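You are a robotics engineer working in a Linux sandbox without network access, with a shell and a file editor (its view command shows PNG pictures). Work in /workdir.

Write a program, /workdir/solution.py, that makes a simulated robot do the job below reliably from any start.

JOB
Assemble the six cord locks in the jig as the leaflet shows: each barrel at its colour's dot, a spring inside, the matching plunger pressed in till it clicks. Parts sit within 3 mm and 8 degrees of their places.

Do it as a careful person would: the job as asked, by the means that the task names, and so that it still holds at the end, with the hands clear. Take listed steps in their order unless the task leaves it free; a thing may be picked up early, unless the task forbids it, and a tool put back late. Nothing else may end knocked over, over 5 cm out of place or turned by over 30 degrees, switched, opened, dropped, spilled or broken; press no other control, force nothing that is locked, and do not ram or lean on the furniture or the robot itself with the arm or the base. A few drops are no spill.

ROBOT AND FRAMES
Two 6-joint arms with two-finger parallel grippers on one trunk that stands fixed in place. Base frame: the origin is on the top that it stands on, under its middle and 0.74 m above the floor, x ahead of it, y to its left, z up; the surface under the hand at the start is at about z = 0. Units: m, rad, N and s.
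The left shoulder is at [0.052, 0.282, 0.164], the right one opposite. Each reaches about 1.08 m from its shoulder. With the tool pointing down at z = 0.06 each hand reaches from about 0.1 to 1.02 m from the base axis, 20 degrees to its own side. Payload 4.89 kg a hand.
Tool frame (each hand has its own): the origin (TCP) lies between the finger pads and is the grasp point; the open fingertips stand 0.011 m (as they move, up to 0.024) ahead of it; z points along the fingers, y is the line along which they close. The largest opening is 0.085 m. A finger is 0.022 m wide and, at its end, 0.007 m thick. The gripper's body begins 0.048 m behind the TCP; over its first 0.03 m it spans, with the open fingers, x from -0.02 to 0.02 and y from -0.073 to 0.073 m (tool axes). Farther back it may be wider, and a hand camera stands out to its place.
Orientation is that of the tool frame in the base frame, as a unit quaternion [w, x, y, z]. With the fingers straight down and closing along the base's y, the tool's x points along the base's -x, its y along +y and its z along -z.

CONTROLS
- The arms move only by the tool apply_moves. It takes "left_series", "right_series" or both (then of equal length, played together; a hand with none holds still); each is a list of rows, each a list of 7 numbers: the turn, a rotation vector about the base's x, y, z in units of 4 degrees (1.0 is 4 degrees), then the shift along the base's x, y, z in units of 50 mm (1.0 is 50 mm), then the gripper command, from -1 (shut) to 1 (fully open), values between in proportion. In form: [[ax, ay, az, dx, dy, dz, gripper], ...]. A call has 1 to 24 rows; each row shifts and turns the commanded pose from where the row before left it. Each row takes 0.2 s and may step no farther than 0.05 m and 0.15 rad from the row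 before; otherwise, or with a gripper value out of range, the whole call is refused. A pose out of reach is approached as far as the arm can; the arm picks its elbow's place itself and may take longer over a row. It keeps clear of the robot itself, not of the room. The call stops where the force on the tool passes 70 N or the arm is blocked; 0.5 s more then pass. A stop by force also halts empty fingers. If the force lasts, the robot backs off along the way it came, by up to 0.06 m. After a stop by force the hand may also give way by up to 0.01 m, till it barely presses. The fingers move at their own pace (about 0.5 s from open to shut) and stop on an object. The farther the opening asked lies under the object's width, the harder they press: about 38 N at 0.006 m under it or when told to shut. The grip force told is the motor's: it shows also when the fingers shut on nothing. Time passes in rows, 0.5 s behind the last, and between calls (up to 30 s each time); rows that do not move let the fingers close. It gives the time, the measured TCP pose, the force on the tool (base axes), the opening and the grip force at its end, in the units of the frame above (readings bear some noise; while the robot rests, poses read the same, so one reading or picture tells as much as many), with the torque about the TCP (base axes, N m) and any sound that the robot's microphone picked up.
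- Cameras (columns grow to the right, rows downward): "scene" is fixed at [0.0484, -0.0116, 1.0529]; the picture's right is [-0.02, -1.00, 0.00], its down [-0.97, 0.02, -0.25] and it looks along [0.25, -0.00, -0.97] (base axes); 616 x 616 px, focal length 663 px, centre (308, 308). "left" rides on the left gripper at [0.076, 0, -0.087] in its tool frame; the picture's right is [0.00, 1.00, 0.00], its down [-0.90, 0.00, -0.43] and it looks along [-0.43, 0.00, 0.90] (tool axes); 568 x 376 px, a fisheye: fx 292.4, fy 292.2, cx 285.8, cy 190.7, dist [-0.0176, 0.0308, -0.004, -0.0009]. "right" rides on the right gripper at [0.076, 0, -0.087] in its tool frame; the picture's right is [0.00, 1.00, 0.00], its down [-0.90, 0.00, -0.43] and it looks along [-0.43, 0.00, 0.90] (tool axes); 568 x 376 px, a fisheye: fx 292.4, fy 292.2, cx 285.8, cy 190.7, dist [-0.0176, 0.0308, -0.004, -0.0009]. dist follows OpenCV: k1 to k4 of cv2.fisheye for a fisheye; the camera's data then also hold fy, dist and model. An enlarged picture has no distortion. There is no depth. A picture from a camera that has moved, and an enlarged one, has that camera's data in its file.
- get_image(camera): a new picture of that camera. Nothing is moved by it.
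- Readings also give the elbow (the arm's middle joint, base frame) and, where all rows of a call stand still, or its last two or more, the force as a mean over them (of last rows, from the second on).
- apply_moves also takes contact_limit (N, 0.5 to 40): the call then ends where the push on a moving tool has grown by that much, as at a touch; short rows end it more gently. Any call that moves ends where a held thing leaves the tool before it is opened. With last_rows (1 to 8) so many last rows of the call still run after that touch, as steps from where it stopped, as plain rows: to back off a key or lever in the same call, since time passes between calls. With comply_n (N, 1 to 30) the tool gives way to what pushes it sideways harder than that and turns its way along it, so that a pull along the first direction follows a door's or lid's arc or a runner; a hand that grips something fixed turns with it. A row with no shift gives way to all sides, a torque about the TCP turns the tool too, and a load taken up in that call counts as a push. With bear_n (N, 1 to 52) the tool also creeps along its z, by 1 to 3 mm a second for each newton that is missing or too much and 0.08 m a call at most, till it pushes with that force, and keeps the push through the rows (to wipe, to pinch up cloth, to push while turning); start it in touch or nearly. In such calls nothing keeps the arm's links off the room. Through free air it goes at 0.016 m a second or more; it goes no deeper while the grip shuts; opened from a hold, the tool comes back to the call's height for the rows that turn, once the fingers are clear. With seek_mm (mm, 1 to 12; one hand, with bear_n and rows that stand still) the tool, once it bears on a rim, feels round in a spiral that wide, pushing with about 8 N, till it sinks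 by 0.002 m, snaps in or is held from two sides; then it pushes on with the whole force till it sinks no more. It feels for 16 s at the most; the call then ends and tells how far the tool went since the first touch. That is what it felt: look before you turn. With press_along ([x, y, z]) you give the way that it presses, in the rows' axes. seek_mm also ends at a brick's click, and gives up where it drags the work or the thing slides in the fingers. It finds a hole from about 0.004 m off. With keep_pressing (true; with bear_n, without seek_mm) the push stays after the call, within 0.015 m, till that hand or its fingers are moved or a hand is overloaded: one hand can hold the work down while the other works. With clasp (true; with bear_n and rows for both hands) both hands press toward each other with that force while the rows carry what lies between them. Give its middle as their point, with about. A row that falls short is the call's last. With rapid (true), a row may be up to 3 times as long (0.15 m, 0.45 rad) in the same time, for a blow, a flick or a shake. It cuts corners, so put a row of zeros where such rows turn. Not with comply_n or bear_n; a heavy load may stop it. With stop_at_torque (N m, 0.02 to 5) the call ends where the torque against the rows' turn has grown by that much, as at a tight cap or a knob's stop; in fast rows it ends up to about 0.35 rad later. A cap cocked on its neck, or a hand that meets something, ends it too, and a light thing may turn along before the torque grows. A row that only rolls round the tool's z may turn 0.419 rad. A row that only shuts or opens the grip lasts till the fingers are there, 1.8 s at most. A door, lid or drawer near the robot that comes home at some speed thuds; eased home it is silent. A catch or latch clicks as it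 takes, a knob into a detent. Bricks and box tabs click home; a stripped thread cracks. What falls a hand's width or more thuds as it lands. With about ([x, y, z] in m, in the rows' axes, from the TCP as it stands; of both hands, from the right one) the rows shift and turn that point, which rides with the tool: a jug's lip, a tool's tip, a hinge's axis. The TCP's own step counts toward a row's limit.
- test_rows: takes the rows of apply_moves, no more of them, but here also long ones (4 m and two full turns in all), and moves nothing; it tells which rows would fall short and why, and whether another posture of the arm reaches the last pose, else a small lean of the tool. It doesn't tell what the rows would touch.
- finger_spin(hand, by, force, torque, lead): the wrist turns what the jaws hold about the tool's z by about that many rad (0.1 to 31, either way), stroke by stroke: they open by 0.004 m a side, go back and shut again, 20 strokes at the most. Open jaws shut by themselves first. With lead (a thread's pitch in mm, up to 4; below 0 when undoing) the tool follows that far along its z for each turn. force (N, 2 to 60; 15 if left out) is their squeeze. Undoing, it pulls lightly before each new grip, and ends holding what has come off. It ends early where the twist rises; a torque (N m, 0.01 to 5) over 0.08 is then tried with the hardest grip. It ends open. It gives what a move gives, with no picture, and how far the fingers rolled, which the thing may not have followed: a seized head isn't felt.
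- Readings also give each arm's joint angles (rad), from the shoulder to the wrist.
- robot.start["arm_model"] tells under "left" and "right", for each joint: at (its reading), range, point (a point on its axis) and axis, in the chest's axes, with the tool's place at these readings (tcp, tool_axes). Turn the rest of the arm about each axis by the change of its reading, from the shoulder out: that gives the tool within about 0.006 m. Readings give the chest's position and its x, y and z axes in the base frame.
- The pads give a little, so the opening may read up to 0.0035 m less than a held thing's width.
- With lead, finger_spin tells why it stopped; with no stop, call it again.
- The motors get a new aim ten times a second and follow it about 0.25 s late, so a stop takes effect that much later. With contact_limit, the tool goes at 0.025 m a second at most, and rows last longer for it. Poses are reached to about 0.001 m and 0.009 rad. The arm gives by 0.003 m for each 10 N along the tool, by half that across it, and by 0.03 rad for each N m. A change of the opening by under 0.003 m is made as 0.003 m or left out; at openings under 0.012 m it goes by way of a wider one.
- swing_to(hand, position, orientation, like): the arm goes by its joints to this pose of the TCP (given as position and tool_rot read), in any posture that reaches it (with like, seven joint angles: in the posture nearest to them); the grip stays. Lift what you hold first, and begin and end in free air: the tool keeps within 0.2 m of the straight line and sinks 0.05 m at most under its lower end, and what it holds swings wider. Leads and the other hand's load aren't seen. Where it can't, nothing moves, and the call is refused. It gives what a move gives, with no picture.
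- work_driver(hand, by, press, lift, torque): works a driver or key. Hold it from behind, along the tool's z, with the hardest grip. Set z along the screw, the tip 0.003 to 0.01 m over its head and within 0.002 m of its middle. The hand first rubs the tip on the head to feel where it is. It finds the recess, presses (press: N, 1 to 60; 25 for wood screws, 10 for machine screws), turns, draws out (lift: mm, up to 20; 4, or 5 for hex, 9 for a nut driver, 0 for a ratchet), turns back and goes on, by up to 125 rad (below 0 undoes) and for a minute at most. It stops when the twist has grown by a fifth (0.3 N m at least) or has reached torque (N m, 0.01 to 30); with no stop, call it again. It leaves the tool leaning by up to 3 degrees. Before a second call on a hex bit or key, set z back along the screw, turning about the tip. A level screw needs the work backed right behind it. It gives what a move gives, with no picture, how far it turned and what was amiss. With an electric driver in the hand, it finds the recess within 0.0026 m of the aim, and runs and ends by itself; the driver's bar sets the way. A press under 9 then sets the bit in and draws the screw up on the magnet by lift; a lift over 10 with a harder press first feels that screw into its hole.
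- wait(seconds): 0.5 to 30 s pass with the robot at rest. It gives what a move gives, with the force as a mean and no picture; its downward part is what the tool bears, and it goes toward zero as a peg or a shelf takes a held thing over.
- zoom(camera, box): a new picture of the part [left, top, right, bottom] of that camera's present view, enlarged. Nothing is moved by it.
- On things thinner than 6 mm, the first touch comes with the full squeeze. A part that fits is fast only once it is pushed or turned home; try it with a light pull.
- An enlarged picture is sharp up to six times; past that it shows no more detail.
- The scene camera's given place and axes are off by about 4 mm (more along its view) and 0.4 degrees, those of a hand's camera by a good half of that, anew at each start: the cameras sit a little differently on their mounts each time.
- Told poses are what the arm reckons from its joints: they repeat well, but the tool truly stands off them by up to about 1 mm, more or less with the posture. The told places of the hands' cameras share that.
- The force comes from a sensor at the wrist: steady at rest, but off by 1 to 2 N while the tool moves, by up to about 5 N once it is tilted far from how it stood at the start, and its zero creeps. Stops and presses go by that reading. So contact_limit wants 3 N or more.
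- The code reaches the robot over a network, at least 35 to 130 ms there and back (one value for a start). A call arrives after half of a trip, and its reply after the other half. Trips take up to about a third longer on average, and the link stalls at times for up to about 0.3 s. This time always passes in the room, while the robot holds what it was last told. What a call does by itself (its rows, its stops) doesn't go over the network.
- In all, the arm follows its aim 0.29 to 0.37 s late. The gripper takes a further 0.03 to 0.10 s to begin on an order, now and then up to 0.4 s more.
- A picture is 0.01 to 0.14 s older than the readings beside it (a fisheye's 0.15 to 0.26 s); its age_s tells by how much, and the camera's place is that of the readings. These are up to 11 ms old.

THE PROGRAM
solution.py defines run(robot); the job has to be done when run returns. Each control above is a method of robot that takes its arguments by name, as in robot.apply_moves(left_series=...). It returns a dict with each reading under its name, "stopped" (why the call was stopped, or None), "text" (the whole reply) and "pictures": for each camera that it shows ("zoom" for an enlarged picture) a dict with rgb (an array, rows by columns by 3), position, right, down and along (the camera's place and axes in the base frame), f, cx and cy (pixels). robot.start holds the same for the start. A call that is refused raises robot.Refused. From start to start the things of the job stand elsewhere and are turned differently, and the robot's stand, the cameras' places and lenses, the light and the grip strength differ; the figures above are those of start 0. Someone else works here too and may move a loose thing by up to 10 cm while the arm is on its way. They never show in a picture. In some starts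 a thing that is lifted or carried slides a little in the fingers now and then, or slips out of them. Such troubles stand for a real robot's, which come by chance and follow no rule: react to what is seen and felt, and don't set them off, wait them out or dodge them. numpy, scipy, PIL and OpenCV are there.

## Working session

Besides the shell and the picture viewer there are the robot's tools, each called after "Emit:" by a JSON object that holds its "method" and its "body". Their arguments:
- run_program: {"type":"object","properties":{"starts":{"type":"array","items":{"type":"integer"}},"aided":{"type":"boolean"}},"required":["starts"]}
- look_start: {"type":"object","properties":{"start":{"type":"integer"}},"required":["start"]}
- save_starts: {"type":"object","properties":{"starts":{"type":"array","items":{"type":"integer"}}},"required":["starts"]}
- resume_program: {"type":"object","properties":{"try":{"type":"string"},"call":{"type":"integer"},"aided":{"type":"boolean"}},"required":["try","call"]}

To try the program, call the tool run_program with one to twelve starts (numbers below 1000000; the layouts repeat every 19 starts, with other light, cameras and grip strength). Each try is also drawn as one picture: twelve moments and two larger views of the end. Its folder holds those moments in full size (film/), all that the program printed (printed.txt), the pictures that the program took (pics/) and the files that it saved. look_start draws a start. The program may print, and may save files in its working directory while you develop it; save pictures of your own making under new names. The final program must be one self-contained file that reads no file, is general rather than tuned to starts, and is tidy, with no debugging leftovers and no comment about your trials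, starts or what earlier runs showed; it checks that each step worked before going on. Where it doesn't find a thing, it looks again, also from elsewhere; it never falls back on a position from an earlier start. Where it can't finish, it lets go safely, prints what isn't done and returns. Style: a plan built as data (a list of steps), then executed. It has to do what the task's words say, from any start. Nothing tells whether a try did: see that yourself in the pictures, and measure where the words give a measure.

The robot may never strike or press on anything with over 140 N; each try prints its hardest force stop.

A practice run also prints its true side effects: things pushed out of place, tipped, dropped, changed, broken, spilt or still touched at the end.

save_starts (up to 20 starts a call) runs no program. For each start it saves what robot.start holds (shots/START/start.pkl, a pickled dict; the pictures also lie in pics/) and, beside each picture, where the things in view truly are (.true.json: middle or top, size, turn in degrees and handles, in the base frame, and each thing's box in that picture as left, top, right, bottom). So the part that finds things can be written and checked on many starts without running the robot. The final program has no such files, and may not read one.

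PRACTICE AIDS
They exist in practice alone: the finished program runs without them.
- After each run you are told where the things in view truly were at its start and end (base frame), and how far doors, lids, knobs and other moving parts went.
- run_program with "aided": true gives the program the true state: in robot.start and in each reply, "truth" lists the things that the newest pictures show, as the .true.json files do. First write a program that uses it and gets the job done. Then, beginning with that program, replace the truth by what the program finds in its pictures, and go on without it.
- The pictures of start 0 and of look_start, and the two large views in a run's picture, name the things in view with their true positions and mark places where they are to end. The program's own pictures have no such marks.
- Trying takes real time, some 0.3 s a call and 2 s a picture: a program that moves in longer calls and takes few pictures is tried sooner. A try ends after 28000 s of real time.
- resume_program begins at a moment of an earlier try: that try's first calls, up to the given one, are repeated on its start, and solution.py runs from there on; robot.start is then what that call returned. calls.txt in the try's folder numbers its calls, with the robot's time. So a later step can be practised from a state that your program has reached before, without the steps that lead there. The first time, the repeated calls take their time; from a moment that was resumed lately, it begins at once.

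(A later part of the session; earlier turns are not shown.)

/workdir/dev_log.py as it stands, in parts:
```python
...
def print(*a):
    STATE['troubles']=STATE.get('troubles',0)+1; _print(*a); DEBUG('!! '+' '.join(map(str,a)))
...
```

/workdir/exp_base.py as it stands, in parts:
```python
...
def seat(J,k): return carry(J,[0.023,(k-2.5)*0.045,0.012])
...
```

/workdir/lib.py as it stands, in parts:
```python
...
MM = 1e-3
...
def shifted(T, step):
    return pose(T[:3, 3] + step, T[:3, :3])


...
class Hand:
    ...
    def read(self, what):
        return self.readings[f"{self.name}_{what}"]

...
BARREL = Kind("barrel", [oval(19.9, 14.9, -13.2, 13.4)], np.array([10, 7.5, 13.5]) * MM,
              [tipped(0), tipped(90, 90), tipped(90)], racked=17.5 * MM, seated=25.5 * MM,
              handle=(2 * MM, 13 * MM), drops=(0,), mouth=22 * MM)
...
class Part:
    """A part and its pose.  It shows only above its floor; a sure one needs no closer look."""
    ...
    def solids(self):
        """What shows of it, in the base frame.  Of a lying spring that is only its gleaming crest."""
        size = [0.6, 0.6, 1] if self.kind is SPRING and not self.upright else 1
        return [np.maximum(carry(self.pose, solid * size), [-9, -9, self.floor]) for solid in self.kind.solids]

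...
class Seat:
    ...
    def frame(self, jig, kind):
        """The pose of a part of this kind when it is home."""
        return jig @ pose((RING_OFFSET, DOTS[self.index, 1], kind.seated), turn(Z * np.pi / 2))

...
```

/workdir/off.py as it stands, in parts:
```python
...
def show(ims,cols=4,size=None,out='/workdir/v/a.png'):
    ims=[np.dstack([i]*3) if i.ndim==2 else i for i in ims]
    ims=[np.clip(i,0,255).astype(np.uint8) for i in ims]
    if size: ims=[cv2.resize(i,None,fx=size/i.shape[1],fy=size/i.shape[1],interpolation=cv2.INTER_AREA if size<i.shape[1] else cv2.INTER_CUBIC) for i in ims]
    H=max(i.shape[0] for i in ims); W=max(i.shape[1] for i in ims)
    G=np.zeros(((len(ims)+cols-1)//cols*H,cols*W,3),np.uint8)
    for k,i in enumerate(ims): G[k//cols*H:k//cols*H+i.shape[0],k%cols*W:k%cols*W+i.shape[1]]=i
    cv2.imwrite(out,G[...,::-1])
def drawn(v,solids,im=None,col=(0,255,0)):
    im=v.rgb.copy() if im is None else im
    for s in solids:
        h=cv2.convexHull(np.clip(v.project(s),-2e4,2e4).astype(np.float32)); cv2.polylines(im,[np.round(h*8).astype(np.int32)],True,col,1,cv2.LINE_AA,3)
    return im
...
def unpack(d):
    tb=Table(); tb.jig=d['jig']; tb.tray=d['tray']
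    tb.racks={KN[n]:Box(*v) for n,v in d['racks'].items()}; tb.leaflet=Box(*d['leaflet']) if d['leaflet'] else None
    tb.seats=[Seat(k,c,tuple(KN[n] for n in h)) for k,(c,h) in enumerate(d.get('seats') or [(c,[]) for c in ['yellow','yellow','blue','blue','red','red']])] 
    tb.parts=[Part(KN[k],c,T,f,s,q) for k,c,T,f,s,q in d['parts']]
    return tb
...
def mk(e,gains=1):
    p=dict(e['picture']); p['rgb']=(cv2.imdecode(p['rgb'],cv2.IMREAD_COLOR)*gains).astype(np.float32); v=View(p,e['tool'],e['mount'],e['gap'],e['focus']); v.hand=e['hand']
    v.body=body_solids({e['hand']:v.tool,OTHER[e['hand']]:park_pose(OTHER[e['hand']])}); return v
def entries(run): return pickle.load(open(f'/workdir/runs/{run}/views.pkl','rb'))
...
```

```bash
cd /workdir; grep -E 'barrel for|!!|inspect .*barrel' runs/057_start261/log.txt | cut -c1-150; grep -n -B12 -A14 -m1 'does not sit' runs/057_start261/log.txt | cut -c1-150; grep -B7 -A12 'does not sit' runs/057_start261/log.txt | tail -20 | cut -c1-150
```

```text
[52 v16 c48] yellow barrel for 0 at [231.8 343.   17.2] right c1.7 72/10>90/10 
[106 v20 c87] yellow barrel for 1 at [209.4 402.4  17.2] right c3.1 144/-20>0/-20 
[136 v23 c109] blue barrel for 2 at [269.5 424.8  17.2] right c1.5 90/-10>90/-10 
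[162 v26 c130] blue barrel for 3 at [190.7 361.4  17.2] left c3.3 162/-30>0/-30 
[223 v30 c170] red barrel for 4 at [251.  383.4  17.2] right c1.6 72/0>90/-0 
[261 v33 c194] red barrel for 5 at [228.4 443.3  17.2] left c2.4 -36/30>0/30 
[883 v96 c658] !! set the plunger in seat 6: it does not sit in its seat
[1008 v114 c746] !! set the plunger in seat 6: it does not sit in its seat
[1181 v141 c878] !! All six cord locks are assembled.
198-[844 v93 c634] grip gap 19.8 of 19.9 F 18.0 off [0.1 0.  0.7]
199-[851 v94 c638] held [ 0.  -0.  -0.5] [-0.9 -0.1 -1. ] share 0.87
200-[851 v94 c638] seat [-2.9 -0.1  0. ]
201-[854 v94 c641] lower short 8.0 of 0 at [-0.1  0.   8. ]
202-[856 v94 c642] twist 6 short 4.9
203-[860 v94 c645] twist -6 short 1.5
204-[862 v94 c647] twisted to [ 1.2 -1.9  2.4]
205-[878 v95 c655] top barrel share 0.35 off 2.2 -3.7
206-[878 v95 c655] content 5 red holds 2 dark 0.59 ring 0.21 rim 90
207-[883 v96 c658] top barrel share 0.46 off 1.1 4.3
208-[883 v96 c658] content 5 red holds 2 dark 0.89 ring 1.15 rim 75
209-[883 v96 c658] top plunger share 0.24 off 2.5 6.0
210:[883 v96 c658] !! set the plunger in seat 6: it does not sit in its seat
211-[883 v96 c658] settle
212-[894 v97 c667] top barrel share 1.00 off 0.8 -0.2
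213-[894 v97 c667] content 5 red holds 2 dark 0.11 ring 0.22 rim 176
214-[898 v98 c670] top barrel share 1.00 off 0.8 -0.2
215-[898 v98 c670] content 5 red holds 2 dark 0.14 ring 0.20 rim 131
216-[932 v108 c701] survey 10 views 1 parts racks 2 tray True lacking {}
217-[945 v110 c708] inspect red plunger -> red plunger [436.6 124.2   7.1] axis [-9.8  0.4  1.7] x [-0.2 -9.9  1. ] q 0.95
218-[945 v110 c708] red plunger for 5 at [436.6 124.2   7.1] right c5.4 178/40>-180/-40 
219-[960 v111 c714] refit [-1.3  0.1  0. ] 0 q 0.98
220-[966 v111 c719] grip gap 19.8 of 19.9 F 16.9 off [-0.5  0.  -0.2]
221-[971 v112 c723] held [ 0.2 -0.1 -0.3] [-1.  -0.1 -1.2] share 0.81
222-[971 v112 c723] seat [-2.6  0.   0. ]
223-[975 v112 c726] lower short 8.3 of 0 at [-0.1  0.1  8.3]
224-[976 v112 c727] twist 6 short 5.3
[981 v112 c730] twist -6 short 1.9
[986 v112 c733] twist 12 short 2.1
[988 v112 c735] twisted to [0.6 3.1 2.3]
[1004 v113 c743] top barrel share 1.00 off 0.6 0.0
[1004 v113 c743] content 5 red holds 2 dark 0.21 ring 0.29 rim 120
[1008 v114 c746] top barrel share 1.00 off 0.6 -0.0
[1008 v114 c746] content 5 red holds 2 dark 0.11 ring 0.25 rim 156
[1008 v114 c746] !! set the plunger in seat 6: it does not sit in its seat
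[1042 v124 c777] survey 10 views 1 parts racks 2 tray True lacking {}
[1055 v126 c784] inspect red plunger -> red plunger [328.1 184.5   9.6] axis [ 9.7 -1.9 -1.2] x [2.  9.8 0.7] q 0.91
[1055 v126 c784] red plunger for 5 at [328.1 184.5   9.6] left c4.8 -11/0>-91/0 STAGE
[1062 v127 c788] refit [-0.3 -0.9 -0. ] 10 q 0.97
[1068 v127 c793] grip gap 19.8 of 19.9 F 17.5 off [ 0.4 -0.   0.3]
[1087 v129 c806] inspect red plunger -> red plunger [371.6 196.2   6.6] axis [-0.4 -9.8  1.7] x [ 9.9 -0.2  1.4] q 0.97
[1095 v131 c812] inspect red plunger -> red plunger [371.7 196.2   6.9] axis [-0.5 -9.8  1.7] x [ 9.9 -0.2  1.4] q 0.96
[1095 v131 c812] red plunger for 5 at [371.7 196.2   6.9] left c2.3 87/-40>0/40 
[1105 v132 c817] refit [-0.5  0.9 -0. ] 0 q 0.97
[1112 v132 c822] grip gap 19.8 of 19.9 F 17.0 off [0.4 0.  0.1]
[1118 v133 c826] held [-0.5  0.3 -0.2] [ 2.2  0.2 -2.6] share 0.94
[1118 v133 c826] seat [ 0.3 -0.3  0. ]
```

```bash
cd /workdir; sed -n '/^def seat_in_view/,/^def /p' src/h_close.py; cat > t35.py <<'E'
exec(open('off.py').read())
E=entries('057_start261'); ims=[]
for k in (94,112,133):
    e=E[k]; v=mk(e); tb=unpack(e['table']); seat=tb.seats[5]
    im=v.rgb.copy()
    B=Part(BARREL,'red',seat.frame(tb.jig,BARREL))
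    drawn(v,B.solids(),im)
    drawn(v,replace(B,pose=shifted(B.pose,[-2.8*MM,0,0])).solids(),im,(0,255,255))
    ims.append(im)
show(ims,3,size=500)
E
python3 t35.py; grep -h '\] seat \[' runs/05[127]*/log.txt runs/037*/log.txt | sed 's/.*seat \[//; s/\]//' | python3 -c "
import sys,numpy as np
a=np.array([[float(x) for x in l.split()] for l in sys.stdin]); r=np.hypot(a[:,0],a[:,1]); print(len(r),np.percentile(r,[50,90,99]),np.sort(r)[-12:].round(1))"
```

```text
def seat_in_view(table, seat, view, load):
    """How the seat has to be shifted to agree with a view from just above it, past the load's solids."""
    near = [other for other in table.seats if abs(other.index - seat.index) <= 1]
    grow = int(1.5 * MM * view.scale(view.focus))
    hidden = behind_fingers(view) | view.mask(load, grow)
    standing = {other: view.mask([solid for part in table.seated(other) for solid in part.solids()], grow)
                for other in near}
    covered = hidden | np.max(list(standing.values()), 0) | view.mask([ring.corners() for ring in table.rings()])
    sights = [other.dot(view, covered) for other in near]
    if BARREL in seat.holds:
        barrel = table.seated(seat)[0]
        hidden = hidden | np.max([standing[other] for other in near if other is not seat], 0)
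        hidden |= view.mask([carry(table.jig, sight.solids[0]) for sight in sights], grow) & ~view.mask(barrel.solids())
        foot, top = carry(barrel.pose, oval(23, 18, -5, -1)), carry(barrel.pose, oval(24, 19, 5, 16))
        hidden |= view.mask([foot], grow) & ~view.mask([top])
        on_jig = [carry(inverse(table.jig), solid) for solid in barrel.solids()]
        sights.append(Sight(view, on_jig, stuff(view, seat.colour), hidden))
    T, share = fit(table.jig, sights, [1.5 * MM, 1.5 * MM, 0.3 * MM, 0, 0, 0.003], reach=4 * MM)
    home = inverse(table.jig) @ seat.frame(table.jig, BARREL)
    return ((T @ home)[:3, 3] - (table.jig @ home)[:3, 3]) * [1, 1, 0] * (share > 0.4)


def is_hollow(view, barrel):Traceback (most recent call last):
  File "<string>", line 3, in <module>
    a=np.array([[float(x) for x in l.split()] for l in sys.stdin]); r=np.hypot(a[:,0],a[:,1]); print(len(r),np.percentile(r,[50,90,99]),np.sort(r)[-12:].round(1))
                 ~~~~~^^^
ValueError: could not convert string to float: 'share'
```

View /workdir/v/a.png

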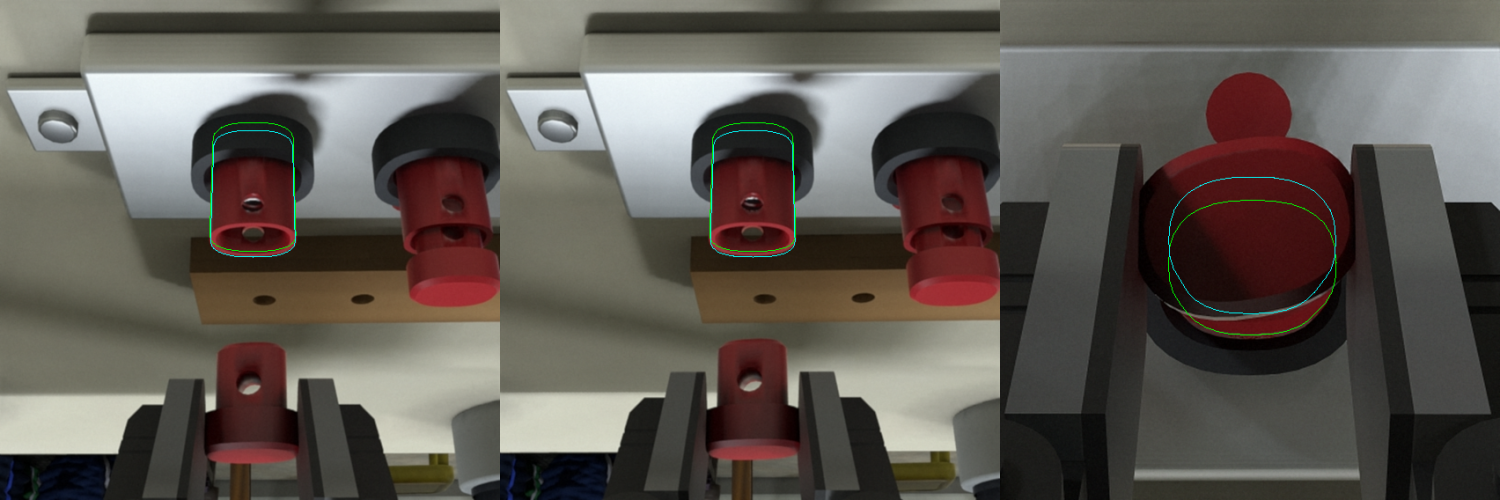

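```bash
cd /workdir; ls; wc -l src/*.py; cat src/h_close.py
```

```text
ba.py
ba15.npy
ba2.py
build.sh
dev_drop.py
dev_flip.py
dev_log.py
dev_probe.py
dev_stuck.py
dev_twist.py
dev_x.py
e1.py
ed.py
exp1.py
exp2.py
exp3.py
exp4.py
exp5.py
exp6.py
exp7.py
exp_base.py
explib.py
final.sh
final_v1.py
final_v2.py
final_v3.py
fing.py
geo.py
grid.py
lib.py
lst.py
mont.py
off.py
parts.py
pics
runs
shots
showlog.sh
solution.py
src
src_before
src_v1
src_v2
src_v3
start0
sumlog.sh
survey_prog.py
t1.py
t10.py
t11.py
t12.py
t13.py
t14.py
t15.py
t16.py
t17.py
t18.py
t19.py
t2.py
t20.py
t21.py
t22.py
t23.py
t24.py
t25.py
t26.py
t27.py
t28.py
t29.py
t3.py
t30.py
t31.py
t32.py
t33.py
t34.py
t35.py
t4.py
t5.py
t6.py
t7.py
t8.py
t9.py
t_plan.py
t_reg.py
t_static.py
t_survey.py
tables.pkl
v
   134 src/a_core.py
   118 src/b_body.py
    72 src/c_camera.py
   153 src/d_motion.py
   158 src/e_fit.py
   126 src/f_parts.py
   274 src/g_table.py
   159 src/h_close.py
   331 src/i_plan.py
   542 src/j_work.py
  2067 total


# ---------------------------------------------------------------- close looks

def around(point, half):
    return Box(pose(point), np.full(3, half)).corners()


def evidence_for(table, part, view):
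    """The score for a part in a view, and the mask of what could hide it or be taken for it."""
    score, hidden = table.evidence(view, part.colour)
    toward = unit(view.eye - part.place)
    others = [solid for other in table.parts if other is not part and
              (other.colour == part.colour or (other.place - part.place) @ toward > 0) for solid in other.solids()]
    boxes = *table.racks.values(), *table.jig_boxes()[:1], *table.tray_boxes()[1:], *table.rings()
    walls = [box.corners() for box in boxes if 2 * box.half[2] > part.floor + MM
             and box.distance(part.place + toward * [MM, MM, 0]) < box.distance(part.place)]
    return score, hidden | view.mask(others, int(2 * MM * view.scale(part.place))) | view.mask(walls)


def overlap(part, views, evidence):
    """How well the part's outline and the patches in the views cover each other, from 0 to 1."""
    both = either = 0
    for view, (score, hidden) in zip(views, evidence):
        inside, patch = view.mask(part.solids()) > 0, score > 0.3
        near = view.mask([around(view.focus, 0.014)]) > hidden
        both += np.sum(inside & patch & near)
        either += np.sum((inside | patch) & near)
    return both / max(either, 1)


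def crossing(eyes, points):
    """Where the lines from the eyes through the points come closest to each other."""
    across = [np.eye(3) - np.outer(ray, ray) for ray in unit(np.subtract(points, eyes))]
    return np.linalg.solve(sum(across), sum(matrix @ eye for matrix, eye in zip(across, eyes)))


def identify(table, part, views):
    """What lies near the part's place and how, from two views.  Its quality tells how well that fits."""
    evidence = [evidence_for(table, part, view) for view in views]
    found = []
    for kind in [SPRING] if part.kind is SPRING else [BARREL, PLUNGER]:
        for way in table.guesses(views[0], views[0].project(part.place), kind, part.colour):
            way = [replace(guess, pose=pose((*part.place[:2], guess.place[2]), guess.pose[:3, :3])) for guess in way]
            matches = [match(view, *seen, way, 0.012) for view, seen in zip(views, evidence)]
            place = crossing([view.eye for view in views], [guess.place for guess in matches])
            for guess in matches:
                for resting, start in ((True, (*place[:2], guess.place[2])), (False, place)):
                    guess = replace(guess, pose=pose(start, guess.pose[:3, :3]))
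                    found.append((overlap(guess, views, evidence), resting, guess))
    known = Counter((other.kind, other.colour) for other in table.parts if other.sure and other is not part)
    missing = Counter(table.wanted()) - known
    results = []
    for _, resting, guess in sorted(found, key=lambda entry: -entry[0])[:8]:
        if resting:
            roll = 0.1 if abs(guess.pose[2, 2]) < 0.9 else 0
            freedom, axes = [3 * MM, 3 * MM, 0.2 * MM, roll, 0, 0.3], turn(Z * heading(guess.pose[:3, 2] + 1e-9 * X))
        else:
            freedom, axes = [3 * MM] * 3 + [0.2] * 3, None
        sights = [guess.sight(view, *seen) for view, seen in zip(views, evidence)]
        guess = replace(guess, pose=fit(guess.pose, sights, freedom, axes, reach=3 * MM)[0], sure=True)
        doubt = 0 if resting else 0.1 if guess.kind is SPRING else 0.025
        doubt += 0.08 * ((guess.kind, guess.colour) not in missing)
        results.append(replace(guess, quality=overlap(guess, views, evidence) - doubt))
    return max(results, key=lambda guess: guess.quality, default=replace(part, quality=0.0))


def refit(table, part, view):
    """The part as a view from just above it shows it.  Its quality tells whether it is still there."""
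    score, hidden = evidence_for(table, part, view)
    if np.mean(hidden[view.mask(part.solids()) > 0]) > 0.8:
        return replace(part, quality=1.0)
    turns = (0,) if part.kind is SPRING and part.upright else (0, 8, -8, 16, -16)
    guesses = [replace(part, pose=pose(part.place, turn(Z * angle * DEG) @ part.pose[:3, :3])) for angle in turns]
    guess = match(view, score, hidden, guesses, 7 * MM)
    freedom = [2 * MM, 2 * MM, 0.1 * MM, 0, 0, 0.15 * (len(turns) > 1)]
    guess = replace(guess, pose=fit(guess.pose, [guess.sight(view, score, hidden)], freedom, reach=2.5 * MM)[0])
    whole = view.mask(guess.solids())
    inside = whole > hidden
    return replace(guess, quality=float(np.sum(score[inside] > 0.3) / max(inside.sum(), 0.2 * whole.sum(), 1)))


def in_fingers(table, part, held, view):
    """Where a held part, which may have slid, sits in the tool frame; and the share of its outline that shows this."""
    guess = replace(part, pose=view.tool @ held, floor=0.0)
    hidden = behind_fingers(view)
    if part.kind is SPRING:
        score = wire(view, np.ones_like(hidden))
    else:
        score = stuff(view, part.colour)
        hidden |= view.mask(table.lookalikes(part.colour), int(1.5 * MM * view.scale(view.focus)))
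    T, share = fit(guess.pose, [guess.sight(view, score, hidden)], [0.8 * MM, 0.3 * MM, 1.5 * MM, 0, 0.02, 0.05],
                   turn(Z * split_yaw(view.tool[:3, :3])[0]), reach=5 * MM)
    return inverse(view.tool) @ T, share


def seat_in_view(table, seat, view, load):
    """How the seat has to be shifted to agree with a view from just above it, past the load's solids."""
    near = [other for other in table.seats if abs(other.index - seat.index) <= 1]
    grow = int(1.5 * MM * view.scale(view.focus))
    hidden = behind_fingers(view) | view.mask(load, grow)
    standing = {other: view.mask([solid for part in table.seated(other) for solid in part.solids()], grow)
                for other in near}
    covered = hidden | np.max(list(standing.values()), 0) | view.mask([ring.corners() for ring in table.rings()])
    sights = [other.dot(view, covered) for other in near]
    if BARREL in seat.holds:
        barrel = table.seated(seat)[0]
        hidden = hidden | np.max([standing[other] for other in near if other is not seat], 0)
        hidden |= view.mask([carry(table.jig, sight.solids[0]) for sight in sights], grow) & ~view.mask(barrel.solids())
        foot, top = carry(barrel.pose, oval(23, 18, -5, -1)), carry(barrel.pose, oval(24, 19, 5, 16))
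        hidden |= view.mask([foot], grow) & ~view.mask([top])
        on_jig = [carry(inverse(table.jig), solid) for solid in barrel.solids()]
        sights.append(Sight(view, on_jig, stuff(view, seat.colour), hidden))
    T, share = fit(table.jig, sights, [1.5 * MM, 1.5 * MM, 0.3 * MM, 0, 0, 0.003], reach=4 * MM)
    home = inverse(table.jig) @ seat.frame(table.jig, BARREL)
    return ((T @ home)[:3, 3] - (table.jig @ home)[:3, 3]) * [1, 1, 0] * (share > 0.4)


def is_hollow(view, barrel):
    """Whether the barrel's top end is the open one: a closed end is evenly shaded."""
    face = np.vstack([oval(17.5 * share, 12.5 * share, 13.4) for share in (0.25, 0.5, 0.75, 1)])
    shade = view.sample(smooth(view.rgb, 1.0), view.project(carry(barrel.pose, face))).max(-1)
    dim, bright = np.percentile(shade, (10, 90))
    DEBUG(f'hollow {dim:.0f} {bright:.0f}')
    return dim < 0.72 * bright


def top_face(table, seat, kind, view):
    """A seated part seen from above: its pose, whether that fits its seat, and whether its paint shows at all."""
    part = Part(kind, seat.colour, seat.frame(table.jig, kind), kind.seated + kind.half[2] - 2 * MM)
    paint = np.ptp(smooth(view.rgb, 0.8), axis=-1) * (stuff(view, seat.colour) > 0.2)
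    rim = view.sample(paint, view.project(carry(part.pose, oval(17, 12, kind.half[2] / MM))))
    sight = part.sight(view, np.clip(paint / max(np.median(rim), 5), 0, 1))
    T, share = fit(part.pose, [sight], [2 * MM, 2 * MM, 0, 0, 0, 0.2], reach=3 * MM)
    skew = rotvec(T[:3, :3] @ part.pose[:3, :3].T)[2]
    DEBUG(f'top {kind.name} share {share:.2f} off {apart(T[:3, 3], part.place) * 1000:.1f} {skew / DEG:.1f}')
    return T, share > 0.7 and apart(T[:3, 3], part.place) < 4 * MM and abs(skew) < 25 * DEG, np.mean(rim > 5) > 0.2


def seat_content(table, seat, view):
    """What a view from above shows in a seat: its kinds of parts (None if they are amiss), and the poses seen."""
    barrel, in_place, shows = top_face(table, seat, BARREL, view)
    if not shows:
        return (), {}
    rgb = smooth(view.rgb, 1.0)
    circle = oval(2, 2, 0, power=2)

    def shade(points):
        return view.sample(rgb, view.project(carry(barrel, points)))

    rim, middle = np.median(shade(oval(18.4, 13.4, 13.4)), 0), np.median(shade(oval(5, 5, 13.4, power=2)), 0)
    centres = np.array(list(product(np.arange(-4, 4.1, 0.4), np.arange(-2, 2.1, 0.4), [4.5]))) * MM
    inner, on, outer = (shade(centres[:, None] + radius * circle)[..., np.argmin(rim)] for radius in (2.3, 3.5, 4.3))
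    coil = np.max(np.median(on - (inner + outer) / 2, 1))
    DEBUG(f'content {seat.index} {seat.colour} holds {len(seat.holds)} dark {middle.max() / rim.max():.2f} ring {coil / rim.max():.2f} rim {rim.max():.0f}')
    if middle.max() > 0.7 * rim.max():
        plunger, in_place, _ = top_face(table, seat, PLUNGER, view)
        return (KINDS, {PLUNGER: plunger}) if in_place and SPRING in seat.holds else (None, {})
    return (KINDS[:2 if coil > 0.05 * rim.max() else 1], {BARREL: barrel}) if in_place else (None, {})
```

```bash
cd /workdir; cat src/j_work.py
```

```text
# ---------------------------------------------------------------- the hands at work

SQUEEZE = {BARREL: 4.5 * MM, SPRING: 3 * MM, PLUNGER: 6 * MM}
TOUCH, FEEL, PRESSES = 4, 8, (20, 35, 50)
TWISTS = np.array([6, -6, 12, -12, 18, -18, 0]) * DEG
MOST_SHORT, MOST_SKEW = 2.5 * MM, 3.5 * DEG


class Bench:
    """Both hands and what they know of the table.  One works while the other is parked."""

    def __init__(self, robot):
        readings = dict(robot.start)
        self.table = Table()
        self.hands = {name: Hand(robot, name, readings, self.table.note_snap) for name in SIDE}
        self.hand = self.hands["right"]
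        self.load = self.grasp = None
        self.failed = []            # tool poses at which a grasp went wrong
        self.empty = []             # places where a part seemed to be and was not
        self.given_up = Counter()   # parts that a whole search did not find
        self.count = Counter()

    # -- moving and looking

    def use(self, name):
        if name != self.hand.name:
            self.park()
            self.hand = self.hands[name]

    def park(self):
        self.travel(park_pose(self.hand.name))

    def travel(self, T):
        hand, load = self.hand, None
        if self.load:
            load = np.c_[carry(self.grasp.held, Box(pose(), self.load.kind.half).corners()), np.full(8, 2 * MM)]
        for _ in range(2):
            route = Room(self.table, hand.name).route(hand.aim, T, hand.gap, load)
            if not route:
                break
            hand.trail = [hand.aim, *route]
            if hand.follow(route) or hand.is_at(T):
                break
        self.check_grip()
        if not hand.is_at(T):
            if posture := arm_posture(hand.name, T):
                self.table.barred[hand.name].append(posture[0])
            raise Trouble("the arm fell short" if route else "there is no free way for the arm")

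    def lower(self, T):
        """Comes down gently to the pose, or till something is felt; returns how far above the pose that is."""
        self.hand.move(T, stride=3 * MM, contact_limit=TOUCH)
        self.hand.rest()
        self.check_grip()
        return self.hand.pose[2, 3] - T[2, 3]

    def lower_to(self, level):
        return self.lower(shifted(self.hand.aim, (level - self.hand.aim[2, 3]) * Z))

    def lift(self, height=HOVER):
        self.hand.move(shifted(self.hand.aim, height * Z))
        self.check_grip()

    def check_grip(self):
        hand = self.hand
        if self.load and (hand.read("finger_force") < 12 or abs(hand.gap - self.grasp.width) > 1.2 * MM): DEBUG(f'weak gap {hand.gap * 1000:.1f} asked {hand.asked * 1000:.1f} F {hand.read("finger_force")}')
        if self.load and hand.read("finger_force") < 4 and hand.gap < hand.asked + MM:
            self.load = None
            raise Trouble("it is not in the fingers")
        if self.load and abs(hand.gap - self.grasp.width) > 3 * MM:
            self.grasp.width = hand.gap
            raise Trouble("it has turned in the fingers")

    def look(self, points=None):
        view = self.hand.look(points)
        view.body = body_solids({name: hand.pose for name, hand in self.hands.items()})
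        return view

    def look_at(self, points, slants, distances, **wishes):
        point, slants = np.mean(points, 0), np.array(slants) * DEG
        name, T = vantage(self.table, self.hands, self.hand.name, point, slants, distances, **wishes)
        self.use(name)
        self.travel(T)
        return self.look(points)

    def vary(self, what, *choices):
        """The next of these choices, so that a repeated look is from elsewhere."""
        self.count[what] += 1
        return choices[(self.count[what] - 1) % len(choices)]

    # -- finding things

    def get_ready(self):
        """Parks the hands, calibrates their cameras, and finds the leaflet that stands in their way."""
        inward, views = self.vary("park", 0, 0.3, -0.2), []
        for hand in self.hands.values():
            hand.grip(FULL_GAP)
            hand.move(shifted(hand.aim, max(0, 0.43 - hand.aim[2, 3]) * Z))
            hand.move(park_pose(hand.name, inward))
        for hand in self.hands.values():
            hand.gains *= white_balance(hand.look())
            mount, share = measure_mount(hand.look(carry(hand.pose, [[0, 0.06, 0.012], [0, -0.06, 0.012]])))
            DEBUG(f'gains {hand.gains * 100} mount {(mount - CAMERA_MOUNT)[:3, 3] * 1000} {share:.2f}')
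            if share > hand.mount_share:
                hand.mount, hand.mount_share = mount, share
            views.append(hand.look())
        for hand in self.hands.values():
            hand.move(park_pose(hand.name))
        if min(hand.mount_share for hand in self.hands.values()) < 0.6 and self.count["park"] < 3:
            raise Trouble("the fingers do not show well")
        self.table.find_leaflet(views)

    def tile(self, x, y, half, **how):
        return self.look_at(np.array([[x + dx, y + dy, 0] for dx, dy in product((-half, half), repeat=2)]), **how)

    def look_round(self, place):
        """Notes what lies near this place by now."""
        slants = self.vary("round", [0, 15], [20, 0], [-20, 0])
        self.table.notice(self.tile(*place[:2], 0.08, slants=slants, distances=[0.3, 0.38]))

    def survey(self):
        """Looks over the whole table and notes afresh what lies where."""
        table, views, aside = self.table, [], self.vary("survey", 0, 0.04, -0.04)
        for k, y in enumerate((-0.46, -0.23, 0.0, 0.21, 0.42)[::-SIDE[self.hand.name]]):
            for x, slant in ((0.15, -15), (0.43, 12))[::1 if k % 2 else -1]:
                with suppress(Trouble):
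                    views.append(self.tile(x, y + aside, 0.15, slants=[slant, 0], distances=[0.47, 0.55], yaw=0))
        if table.jig is None:
            rough = table.find_jig(views)
            view = self.look_at(carry(rough, 1.15 * DOTS), [0, 12], [0.26, 0.33], yaw=heading(rough[:3, 0]))
            dots = [seat.dot(view, behind_fingers(view)) for seat in table.seats]
            jig, share = fit(rough, dots, [4 * MM, 4 * MM, 0, 0, 0, 0.03])
            DEBUG(f'jig {(jig - rough)[:3, 3] * 1000} {jig[:3, 3] * 1000} {heading(jig[:3, 0]) / DEG:.1f} {share:.2f}')
            if share < 0.6:
                raise Trouble("the jig's dots do not show well")
            table.jig = jig
        table.find_racks(views)
        table.find_tray(views)
        table.parts = []
        for view in views:
            table.notice(view)
        DEBUG(f'survey {len(views)} views {len(table.parts)} parts racks {len(table.racks)} tray {table.tray is not None} lacking {dict(self.lacking())}')

    def candidates(self):
        return [part for part in self.table.parts if sum(apart(part.place, place) < 0.01 for place in self.empty) < 2]

    def lacking(self):
        """How many parts of each colour are nowhere known."""
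        return Counter(colour for _, colour in self.table.wanted()) - Counter(part.colour for part in self.candidates())

    def search(self):
        """Looks for the parts that are lacking: over the table, into the seats, then closely and from all sides."""
        table, near = self.table, self.hand.aim[:3, 3]
        self.survey()
        for seat in sorted(table.seats, key=lambda seat: apart(seat.frame(table.jig, BARREL)[:3, 3], near)):
            if seat.due and seat.colour_of(seat.due) in self.lacking():
                self.note(seat, len(seat.holds))
        places = np.array(list(product(np.arange(0.06, 0.62, 0.17), np.arange(-0.6, 0.7, 0.17), [0])))
        places = sorted(places[table.covers(places)], key=lambda place: apart(place, near))
        rounds = ((places[:6], 0.1, (5, 25, -25)), (table.grey_places(), 0.055, (5,)), (places[6:], 0.1, (5, 25, -25)))
        for some, half, slants in rounds:
            for slant, (x, y, _) in product(slants, some):
                if not self.lacking() - self.given_up:
                    return
                DEBUG(f'search {x:.2f} {y:.2f} for {dict(self.lacking())}')
                with suppress(Trouble):
                    yaw = heading((x + 0.2, y)) if slant > 5 else 0
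                    table.notice(self.tile(x, y, half, slants=[slant, 0], distances=[0.34, 0.45, 0.55], yaw=yaw))
        self.given_up = self.lacking()
        self.count["vain search"] += 1

    def inspect(self, part, again=True):
        """Looks at a part from two sides, again if it was off their middle, and notes how it lies."""
        look = partial(self.look_at, around(part.place, 0.018), [25, -25, 12, 35, -35, 0], [0.21, 0.27, 0.35, 0.45])
        first = look()
        second = look(aspect=lambda toward: crowding(np.linalg.norm(toward - unit(first.eye - part.place)), 0.2, 0.7))
        found = identify(self.table, part, [first, second])
        DEBUG(f'inspect {part} -> {found} {found.place * 1000} axis {found.pose[:3, 2] * 10} x {found.pose[:3, 0] * 10} q {found.quality:.2f}')
        self.table.parts.remove(part)
        if found.quality < (0.4 if found.kind is SPRING else 0.6):
            self.empty.append(part.place)
            raise Trouble(f"the {part} is not where it seemed to be")
        self.table.parts.append(found)
        if again and apart(found.place, part.place) > 9 * MM:
            return self.inspect(found, again=False)
        if found.kind is BARREL:
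            self.find_open_end(found)
        return found

    def find_open_end(self, barrel):
        """Turns what is known of a barrel so that its top is its open end."""
        flip = pose(axes=turn(X * np.pi))
        for _ in range(2):
            end, slants = barrel.pose[:3, 2], [0, 12] if barrel.upright else [50, -50, 38, -38]
            with suppress(Trouble):
                view = self.look_at(around(barrel.place + 0.013 * end, 0.014), slants, [0.2, 0.27, 0.35],
                                    yaw=heading(end), aspect=lambda toward: crowding(toward @ end, 0.5, 0.6))
                barrel.pose = barrel.pose if is_hollow(view, barrel) else barrel.pose @ flip
                return
            barrel.pose = barrel.pose @ flip

    def mishaps(self, part):
        """How often something went wrong near this part."""
        return sum(apart(place, part.place) < 0.03 for place in self.empty + [T[:3, 3] for T in self.failed])

    def choose(self, seat):
        """The part to move for this seat, well located: one that lies in the way, else the surest that suits."""
        kind, colour = seat.due, seat.colour_of(seat.due)
        for part in self.candidates():
            if apart(part.place, seat.frame(self.table.jig, kind)[:3, 3]) < 0.022:
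                return self.inspect(part)
        while parts := [p for p in self.candidates() if p.colour == colour and (p.kind is kind or not p.sure)]:
            part = min(parts, key=lambda p: (p.kind is not kind, self.mishaps(p), not p.sure, -p.quality))
            part = part if part.sure and not self.mishaps(part) else self.inspect(part)
            if part.kind is kind:
                return part
        if self.count["vain search"] < 2:
            self.given_up, self.empty = Counter(), []
            self.table.parts = [part for part in self.table.parts if part.colour != colour]
        raise Trouble(f"no {colour} {kind.name} is to be found")

    def look_into(self, seat, turned):
        points = around(seat.frame(self.table.jig, BARREL)[:3, 3] + 0.015 * Z, 0.013)
        return self.look_at(points, [0], [0.18, 0.24, 0.32], yaw=split_yaw(self.hand.aim[:3, :3])[0] + turned)

    def note(self, seat, expected):
        """Looks into a seat and notes what it holds; returns whether that is the expected number of parts."""
        for turned in (0, np.pi / 2):
            kinds, poses = seat_content(self.table, seat, self.look_into(seat, turned))
            seat.cocked = kinds is None and seat.due is PLUNGER
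            if kinds is not None and (len(kinds) >= expected or turned):
                seat.holds, seat.clicked = kinds, seat.clicked and PLUNGER in kinds
                seat.seen.update(poses)
                return len(kinds) == expected
        return False

    # -- handling parts

    def reach_for(self, part, grasp):
        """Brings the open fingers round the part as a last look shows it; returns that part and the pose aimed at."""
        self.failed.append(grasp.tool)
        self.use(grasp.hand)
        self.hand.grip(grasp.opening)
        up = unit(Z - grasp.tool[2, 1] * grasp.tool[:3, 1])
        self.travel(shifted(grasp.tool, HOVER * up))
        seen = refit(self.table, part, self.look(around(part.place, 0.018)))
        DEBUG(f'refit {(seen.place - part.place) * 1000} {rotvec(seen.pose[:3, :3] @ part.pose[:3, :3].T)[2] / DEG:.0f} q {seen.quality:.2f}')
        self.table.parts.remove(part)
        if seen.quality < 0.6:
            self.empty.append(part.place)
            raise Trouble(f"the {part} is no longer there")
        tool = seen.pose @ inverse(part.pose) @ grasp.tool
        self.hand.move(shifted(tool, 0.6 * HOVER * up))
        short = self.lower(tool)
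        if short > 1.5 * MM:
            self.table.parts.append(replace(seen, sure=False))
            self.lift()
            self.look_round(seen.place)
            raise Trouble(f"the fingers met something {short / MM:.0f} mm too early")
        return seen, tool

    def pick(self, part, grasp):
        seen, tool = self.reach_for(part, grasp)
        self.hand.grip(grasp.width - SQUEEZE[part.kind])
        self.hand.rest()
        off_aim = (inverse(self.hand.pose) @ tool)[:3, 3] * [1, 0, 1]
        self.load, self.grasp = seen, replace(grasp, held=shifted(grasp.held, off_aim))
        DEBUG(f'grip gap {self.hand.gap * 1000:.1f} of {grasp.width * 1000:.1f} F {self.hand.read("finger_force")} off {off_aim * 1000}')
        self.check_grip()
        self.lift()
        self.failed.pop()

    def let_go(self):
        self.load = None
        self.hand.grip(self.grasp.width + 8 * MM)
        self.lift()

    def lay_down(self, goal):
        """Lays the load on the table in this pose."""
        tool = goal @ inverse(self.grasp.held)
        self.travel(shifted(tool, HOVER * Z))
        self.lower(shifted(tool, -0.5 * MM * Z))
        part = replace(self.load, pose=goal, floor=0.0, sure=False)
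        self.let_go()
        self.table.parts.append(part)

    def line_up(self, seat):
        """Measures the load and the seat in one view; returns the tool pose that brings them together."""
        grasp = self.grasp
        self.travel(shifted(grasp.goal @ inverse(grasp.held), HOVER * Z))
        view = self.look(np.vstack([around((self.hand.pose @ grasp.held)[:3, 3], 0.016),
                                    around(grasp.goal[:3, 3] * [1, 1, 0] + 0.02 * Z, 0.024)]))
        held, share = in_fingers(self.table, self.load, grasp.held, view)
        DEBUG(f'held {(held - grasp.held)[:3, 3] * 1000} {rotvec(held[:3, :3] @ grasp.held[:3, :3].T) / DEG} share {share:.2f}')
        if share > 0.5:
            grasp.held = held
        load = replace(self.load, pose=view.tool @ grasp.held, floor=0.0)
        shift = seat_in_view(self.table, seat, view, load.solids())
        DEBUG(f'seat {shift * 1000}')
        return shifted(grasp.goal, shift) @ inverse(grasp.held)

    def twist_in(self, level):
        """Turns the load to and fro under a light push till it sinks; returns the tool's height over the level."""
        hand, room = self.hand, Room(self.table, self.hand.name)
        start, turned = hand.pose, 0.0
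        axis = (start @ self.grasp.held)[:3, 3]
        for angle in TWISTS:
            T = pose(axis, turn(Z * angle)) @ shifted(start, -axis)
            if room.for_fingers(T, hand.gap) > MM and room.for_arm(T, hand.gap) > -0.01:
                rows = 3 + int(abs(angle - turned) / (3 * DEG))
                hand.bear(FEEL, rows, angle - turned, about=(axis - hand.pose[:3, 3]).tolist())
                turned = angle
                self.check_grip()
                DEBUG(f'twist {angle / DEG:.0f} short {(hand.pose[2, 3] - level) * 1000:.1f}')
                if hand.pose[2, 3] < start[2, 3] - 1.5 * MM and self.lower_to(level) < MOST_SHORT:
                    break
        return hand.pose[2, 3] - level

    def insert(self, seat):
        """Sets the load into the seat.  Where twisting has failed before, the hand also feels round for the mouth."""
        kind, tool = self.load.kind, self.line_up(seat)
        self.hand.move(shifted(tool, (kind.mouth + kind.half[2] + 5 * MM - self.grasp.goal[2, 3]) * Z))
        short = self.lower(tool)
        DEBUG(f'lower short {short * 1000:.1f} of 0 at {(self.hand.pose - tool)[:3, 3] * 1000}')
        if short > MOST_SHORT and not seat.clicked:
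            short = self.twist_in(tool[2, 3])
            DEBUG(f'twisted to {(self.hand.pose - tool)[:3, 3] * 1000}')
        if short > MOST_SHORT and not seat.clicked and (spiral := self.vary((seat, kind), 0, 4, 6)):
            self.hand.bear(FEEL, 2, seek_mm=spiral)
            short = self.lower_to(tool[2, 3])
            DEBUG(f'sought at {(self.hand.pose - tool)[:3, 3] * 1000}')
        if short > MOST_SHORT and not seat.clicked:
            self.lift()
            raise Trouble("it does not go in")
        self.let_go()

    def put_aside(self):
        """Lays the load on a free spot, held as it is."""
        room, gap = Room(self.table, self.hand.name), self.hand.gap
        carried = self.hand.aim @ self.grasp.held
        for spot, yaw in product(free_spots(self.table, carried[:3, 3]), (0, 45, -45, 90, -90, 180)):
            axes = turn(Z * yaw * DEG) @ carried[:3, :3]
            goal = pose(spot + Z * self.load.kind.height(axes), axes)
            tool = goal @ inverse(self.grasp.held)
            if room.arm_cost(tool, gap) < 2 and room.for_fingers(shifted(tool, 5 * MM * Z), gap + 8 * MM) > 3 * MM:
                return self.lay_down(goal)
        raise Trouble("there is no place to lay it down")

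    def drag(self, part, pinch):
        """Draws a part that cannot be gripped well into the open, and looks where it has got to."""
        if pinch.cost == np.inf:
            raise Trouble(f"the {part} cannot be reached")
        step = pinch.goal[:3, 3] - part.place
        DEBUG(f'drag {part} {pinch.hand} c{pinch.cost:.1f} {DESC(pinch.tool)} by {step * 1000}')
        self.reach_for(part, pinch)
        self.hand.nip(2 * part.kind.half.min() - 3 * MM, FEEL)
        self.hand.move(shifted(self.hand.aim, step), stride=3 * MM, contact_limit=FEEL)
        DEBUG(f'dragged {(self.hand.pose - pinch.tool)[:3, 3] * 1000} {self.hand.read("force")} gap {self.hand.gap}')
        self.hand.grip(pinch.opening)
        self.lift()
        self.look_round(part.place + step / 2)

    def recover(self):
        """Leaves the hand empty, in free air, and where there is a way on."""
        hand = self.hand
        for set_down in (self.put_aside, partial(self.lower_to, 0)):
            if self.load:
                with suppress(Trouble, hand.robot.Refused):
                    set_down()
        self.load = None
        if hand.aim[2, 3] < 0.075:
            hand.grip(max(hand.asked, hand.gap + 8 * MM * (hand.read("finger_force") > 1)))
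            self.lift(0.08 - hand.aim[2, 3])
        if hand.trail and Room(self.table, hand.name).route(hand.aim, park_pose(hand.name), hand.gap) is None:
            DEBUG('retrace')
            hand.retrace()

    # -- the steps of the plan

    def fit_part(self, seat):
        """Brings the part that is due into the seat, or at least to where it is better to take."""
        kind = seat.due
        if self.lacking() - self.given_up:
            self.search()
        if seat.due is not kind:
            return
        if seat.cocked:
            return self.settle(seat)
        part = self.choose(seat)
        planner = Planner(self.table, part, self.hand.name, self.failed)
        suits = part.kind is kind and part.colour == seat.colour_of(kind)
        grasp = planner.plan(seat) if suits else planner.to_table(seat)
        if grasp.cost == np.inf and not self.mishaps(part):
            self.failed.append(part.pose)
            raise Trouble(f"the {part} cannot be gripped where it lies")
        if grasp.cost == np.inf:
            return self.drag(part, planner.way_out())
        DEBUG(f'{part} for {seat.index} at {part.place * 1000} {grasp.hand} c{grasp.cost:.1f} {DESC(grasp.tool)}>{DESC(grasp.goal @ inverse(grasp.held))} {"" if grasp.direct else "STAGE"}')
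        self.pick(part, grasp)
        if not grasp.direct:
            return self.lay_down(grasp.goal)
        self.insert(seat)
        if not self.note(seat, len(seat.holds) + 1):
            raise Trouble("it does not sit in its seat")

    def stand_over(self, tips, yaws, gap):
        """Brings a hand above the pose that puts its fingertips here, at one of the yaws; returns that pose."""
        rooms = {name: Room(self.table, name) for name in SIDE}
        now, options = split_yaw(self.hand.aim[:3, :3])[0], []
        for name, yaw in product(SIDE, yaws):
            tool = pose(tips + tip(gap) * Z, tool_axes(yaw))
            cost = rooms[name].arm_cost(tool, gap) + hand_cost(name, self.hand.name, tips) + 0.1 * abs(wrap(yaw - now))
            options.append((cost, name, tool))
        _, name, tool = min(options, key=lambda option: option[0])
        self.use(name)
        self.hand.grip(gap)
        self.travel(shifted(tool, (0.07 - tips[2]) * Z))
        return tool

    def touch_plunger(self, seat):
        """Sets the shut fingertips on the plunger."""
        top = seat.frame(self.table.jig, PLUNGER)[:3, 3] + PLUNGER.half[2] * Z
        self.lower(shifted(self.stand_over(top, np.arange(4) * np.pi / 2, 0.0), -3 * MM * Z))

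    def settle(self, seat):
        """Rights a cocked plunger with a light push or, if that has not helped, takes it out again."""
        home = seat.frame(self.table.jig, PLUNGER)
        DEBUG('settle')
        if self.vary(seat, True, False):
            self.touch_plunger(seat)
            self.hand.bear(FEEL, 8)
            self.lift()
        else:
            self.lower(self.stand_over(home[:3, 3], heading(home[:3, 0]) + np.array([0, np.pi]), 0.04))
            self.hand.grip(6 * MM)
            if self.hand.gap < 8 * MM:
                seat.holds, seat.cocked = (), False
                raise Trouble("no plunger stands in the seat")
            self.load = Part(PLUNGER, seat.colour, home)
            self.grasp = Grasp(held=inverse(self.hand.pose) @ home, width=self.hand.gap)
            self.lift()
            self.put_aside()
        self.note(seat, len(KINDS))

    def press(self, seat):
        """Presses the plunger, harder and harder, till it clicks."""
        self.touch_plunger(seat)
        for force in PRESSES:
            if not seat.clicked:
                self.hand.bear(force, 8)
                DEBUG(f'press {seat.index} force {force} {self.hand.read("force")} z {(self.hand.pose[2, 3] - tip(0)) * 1000:.1f} {seat.clicked}')
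        self.lift(0.025)
        if not seat.clicked:
            raise Trouble("it did not click")

    def straighten(self, seat, kind):
        """Turns a seated part that stands askew in its play."""
        seen, width = seat.seen[kind], 2 * kind.half[1]
        tips = seen[:3, 3] + (kind.handle[0] - MM) * Z
        tool = self.stand_over(tips, heading(seen[:3, 0]) + np.array([0, np.pi]), width + 8 * MM)
        if self.lower(tool) < 3 * MM:
            # A seated part cannot give way to the first pad that meets it, so the jaws close in small steps.
            for spare in (4.7 * MM, 1.4 * MM, -2 * MM):
                self.hand.grip(width + spare)
            self.hand.move(pose(tool[:3, 3], turn(Z * -seat.skew(self.table.jig, kind)) @ tool[:3, :3]))
            self.hand.grip(width + 8 * MM)
        self.lift()
        self.note(seat, len(seat.holds))

    def check(self, seat):
        seat.checked = self.note(seat, len(KINDS))
        if not seat.checked:
            raise Trouble("the lock does not show as it should")


# ---------------------------------------------------------------- the plan

MOST_TRIES, PATIENCE = 16, 4
PREPARING, BARRELS, SPRINGS, PLUNGERS, CHECKING, FINISHING = range(6)


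@dataclass
class Step:
    """Something to do, the test of whether it is done, and the step that has to be done before."""
    stage: int
    name: str
    action: Callable
    is_done: Callable
    after: object = None
    tries: int = 0

    def is_due(self):
        return self.tries < MOST_TRIES and not self.is_done() and (self.after is None or self.after.is_done())

    def rank(self):
        """A step that keeps failing lets the others of its stage go first, as they may clear its way."""
        return self.stage, self.tries // PATIENCE


def make_plan(bench):
    """The steps in the leaflet's order."""
    table = bench.table
    ready = Step(PREPARING, "get ready", bench.get_ready, lambda: table.leaflet is not None)
    survey = Step(PREPARING, "find the jig and the parts", bench.survey, lambda: table.jig is not None, ready)
    clear = Step(FINISHING, "clear the hands", bench.park, lambda: bench.hand.is_at(park_pose(bench.hand.name)))

    def steps_for(seat):
        where = f"in seat {seat.index + 1}"

        def fitting(stage, kind, after):
            return Step(stage, f"set the {kind.name} {where}", partial(bench.fit_part, seat),
                        lambda: kind in seat.holds, after)

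        def straightening(kind, after):
            return Step(after.stage, f"straighten the {kind.name} {where}", partial(bench.straighten, seat, kind),
                        lambda: kind in seat.seen and abs(seat.skew(table.jig, kind)) < MOST_SKEW, after)

        barrel = fitting(BARRELS, BARREL, survey)
        spring = fitting(SPRINGS, SPRING, barrel)
        plunger = fitting(PLUNGERS, PLUNGER, spring)
        press = Step(PLUNGERS, f"press the plunger {where}", partial(bench.press, seat), lambda: seat.clicked, plunger)
        check = Step(CHECKING, f"check the lock {where}", partial(bench.check, seat), lambda: seat.checked, press)
        return [barrel, straightening(BARREL, barrel), spring, plunger, straightening(PLUNGER, plunger), press, check]

    work = [step for seat in table.seats for step in steps_for(seat)]
    return sorted([ready, survey, *work, clear], key=Step.rank)


def run(robot):
    bench = Bench(robot)
    plan = make_plan(bench)
    while step := min(filter(Step.is_due, plan), key=Step.rank, default=None):
        step.tries += 1
        try:
            step.action()
        except Exception as trouble:    # whatever went wrong, the hand is made safe before the next attempt
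            print(f"{step.name}: {trouble}")
            bench.recover()
    undone = [step.name for step in plan if not step.is_done()]
    print("Not done: " + "; ".join(undone) if undone else "All six cord locks are assembled.")
```

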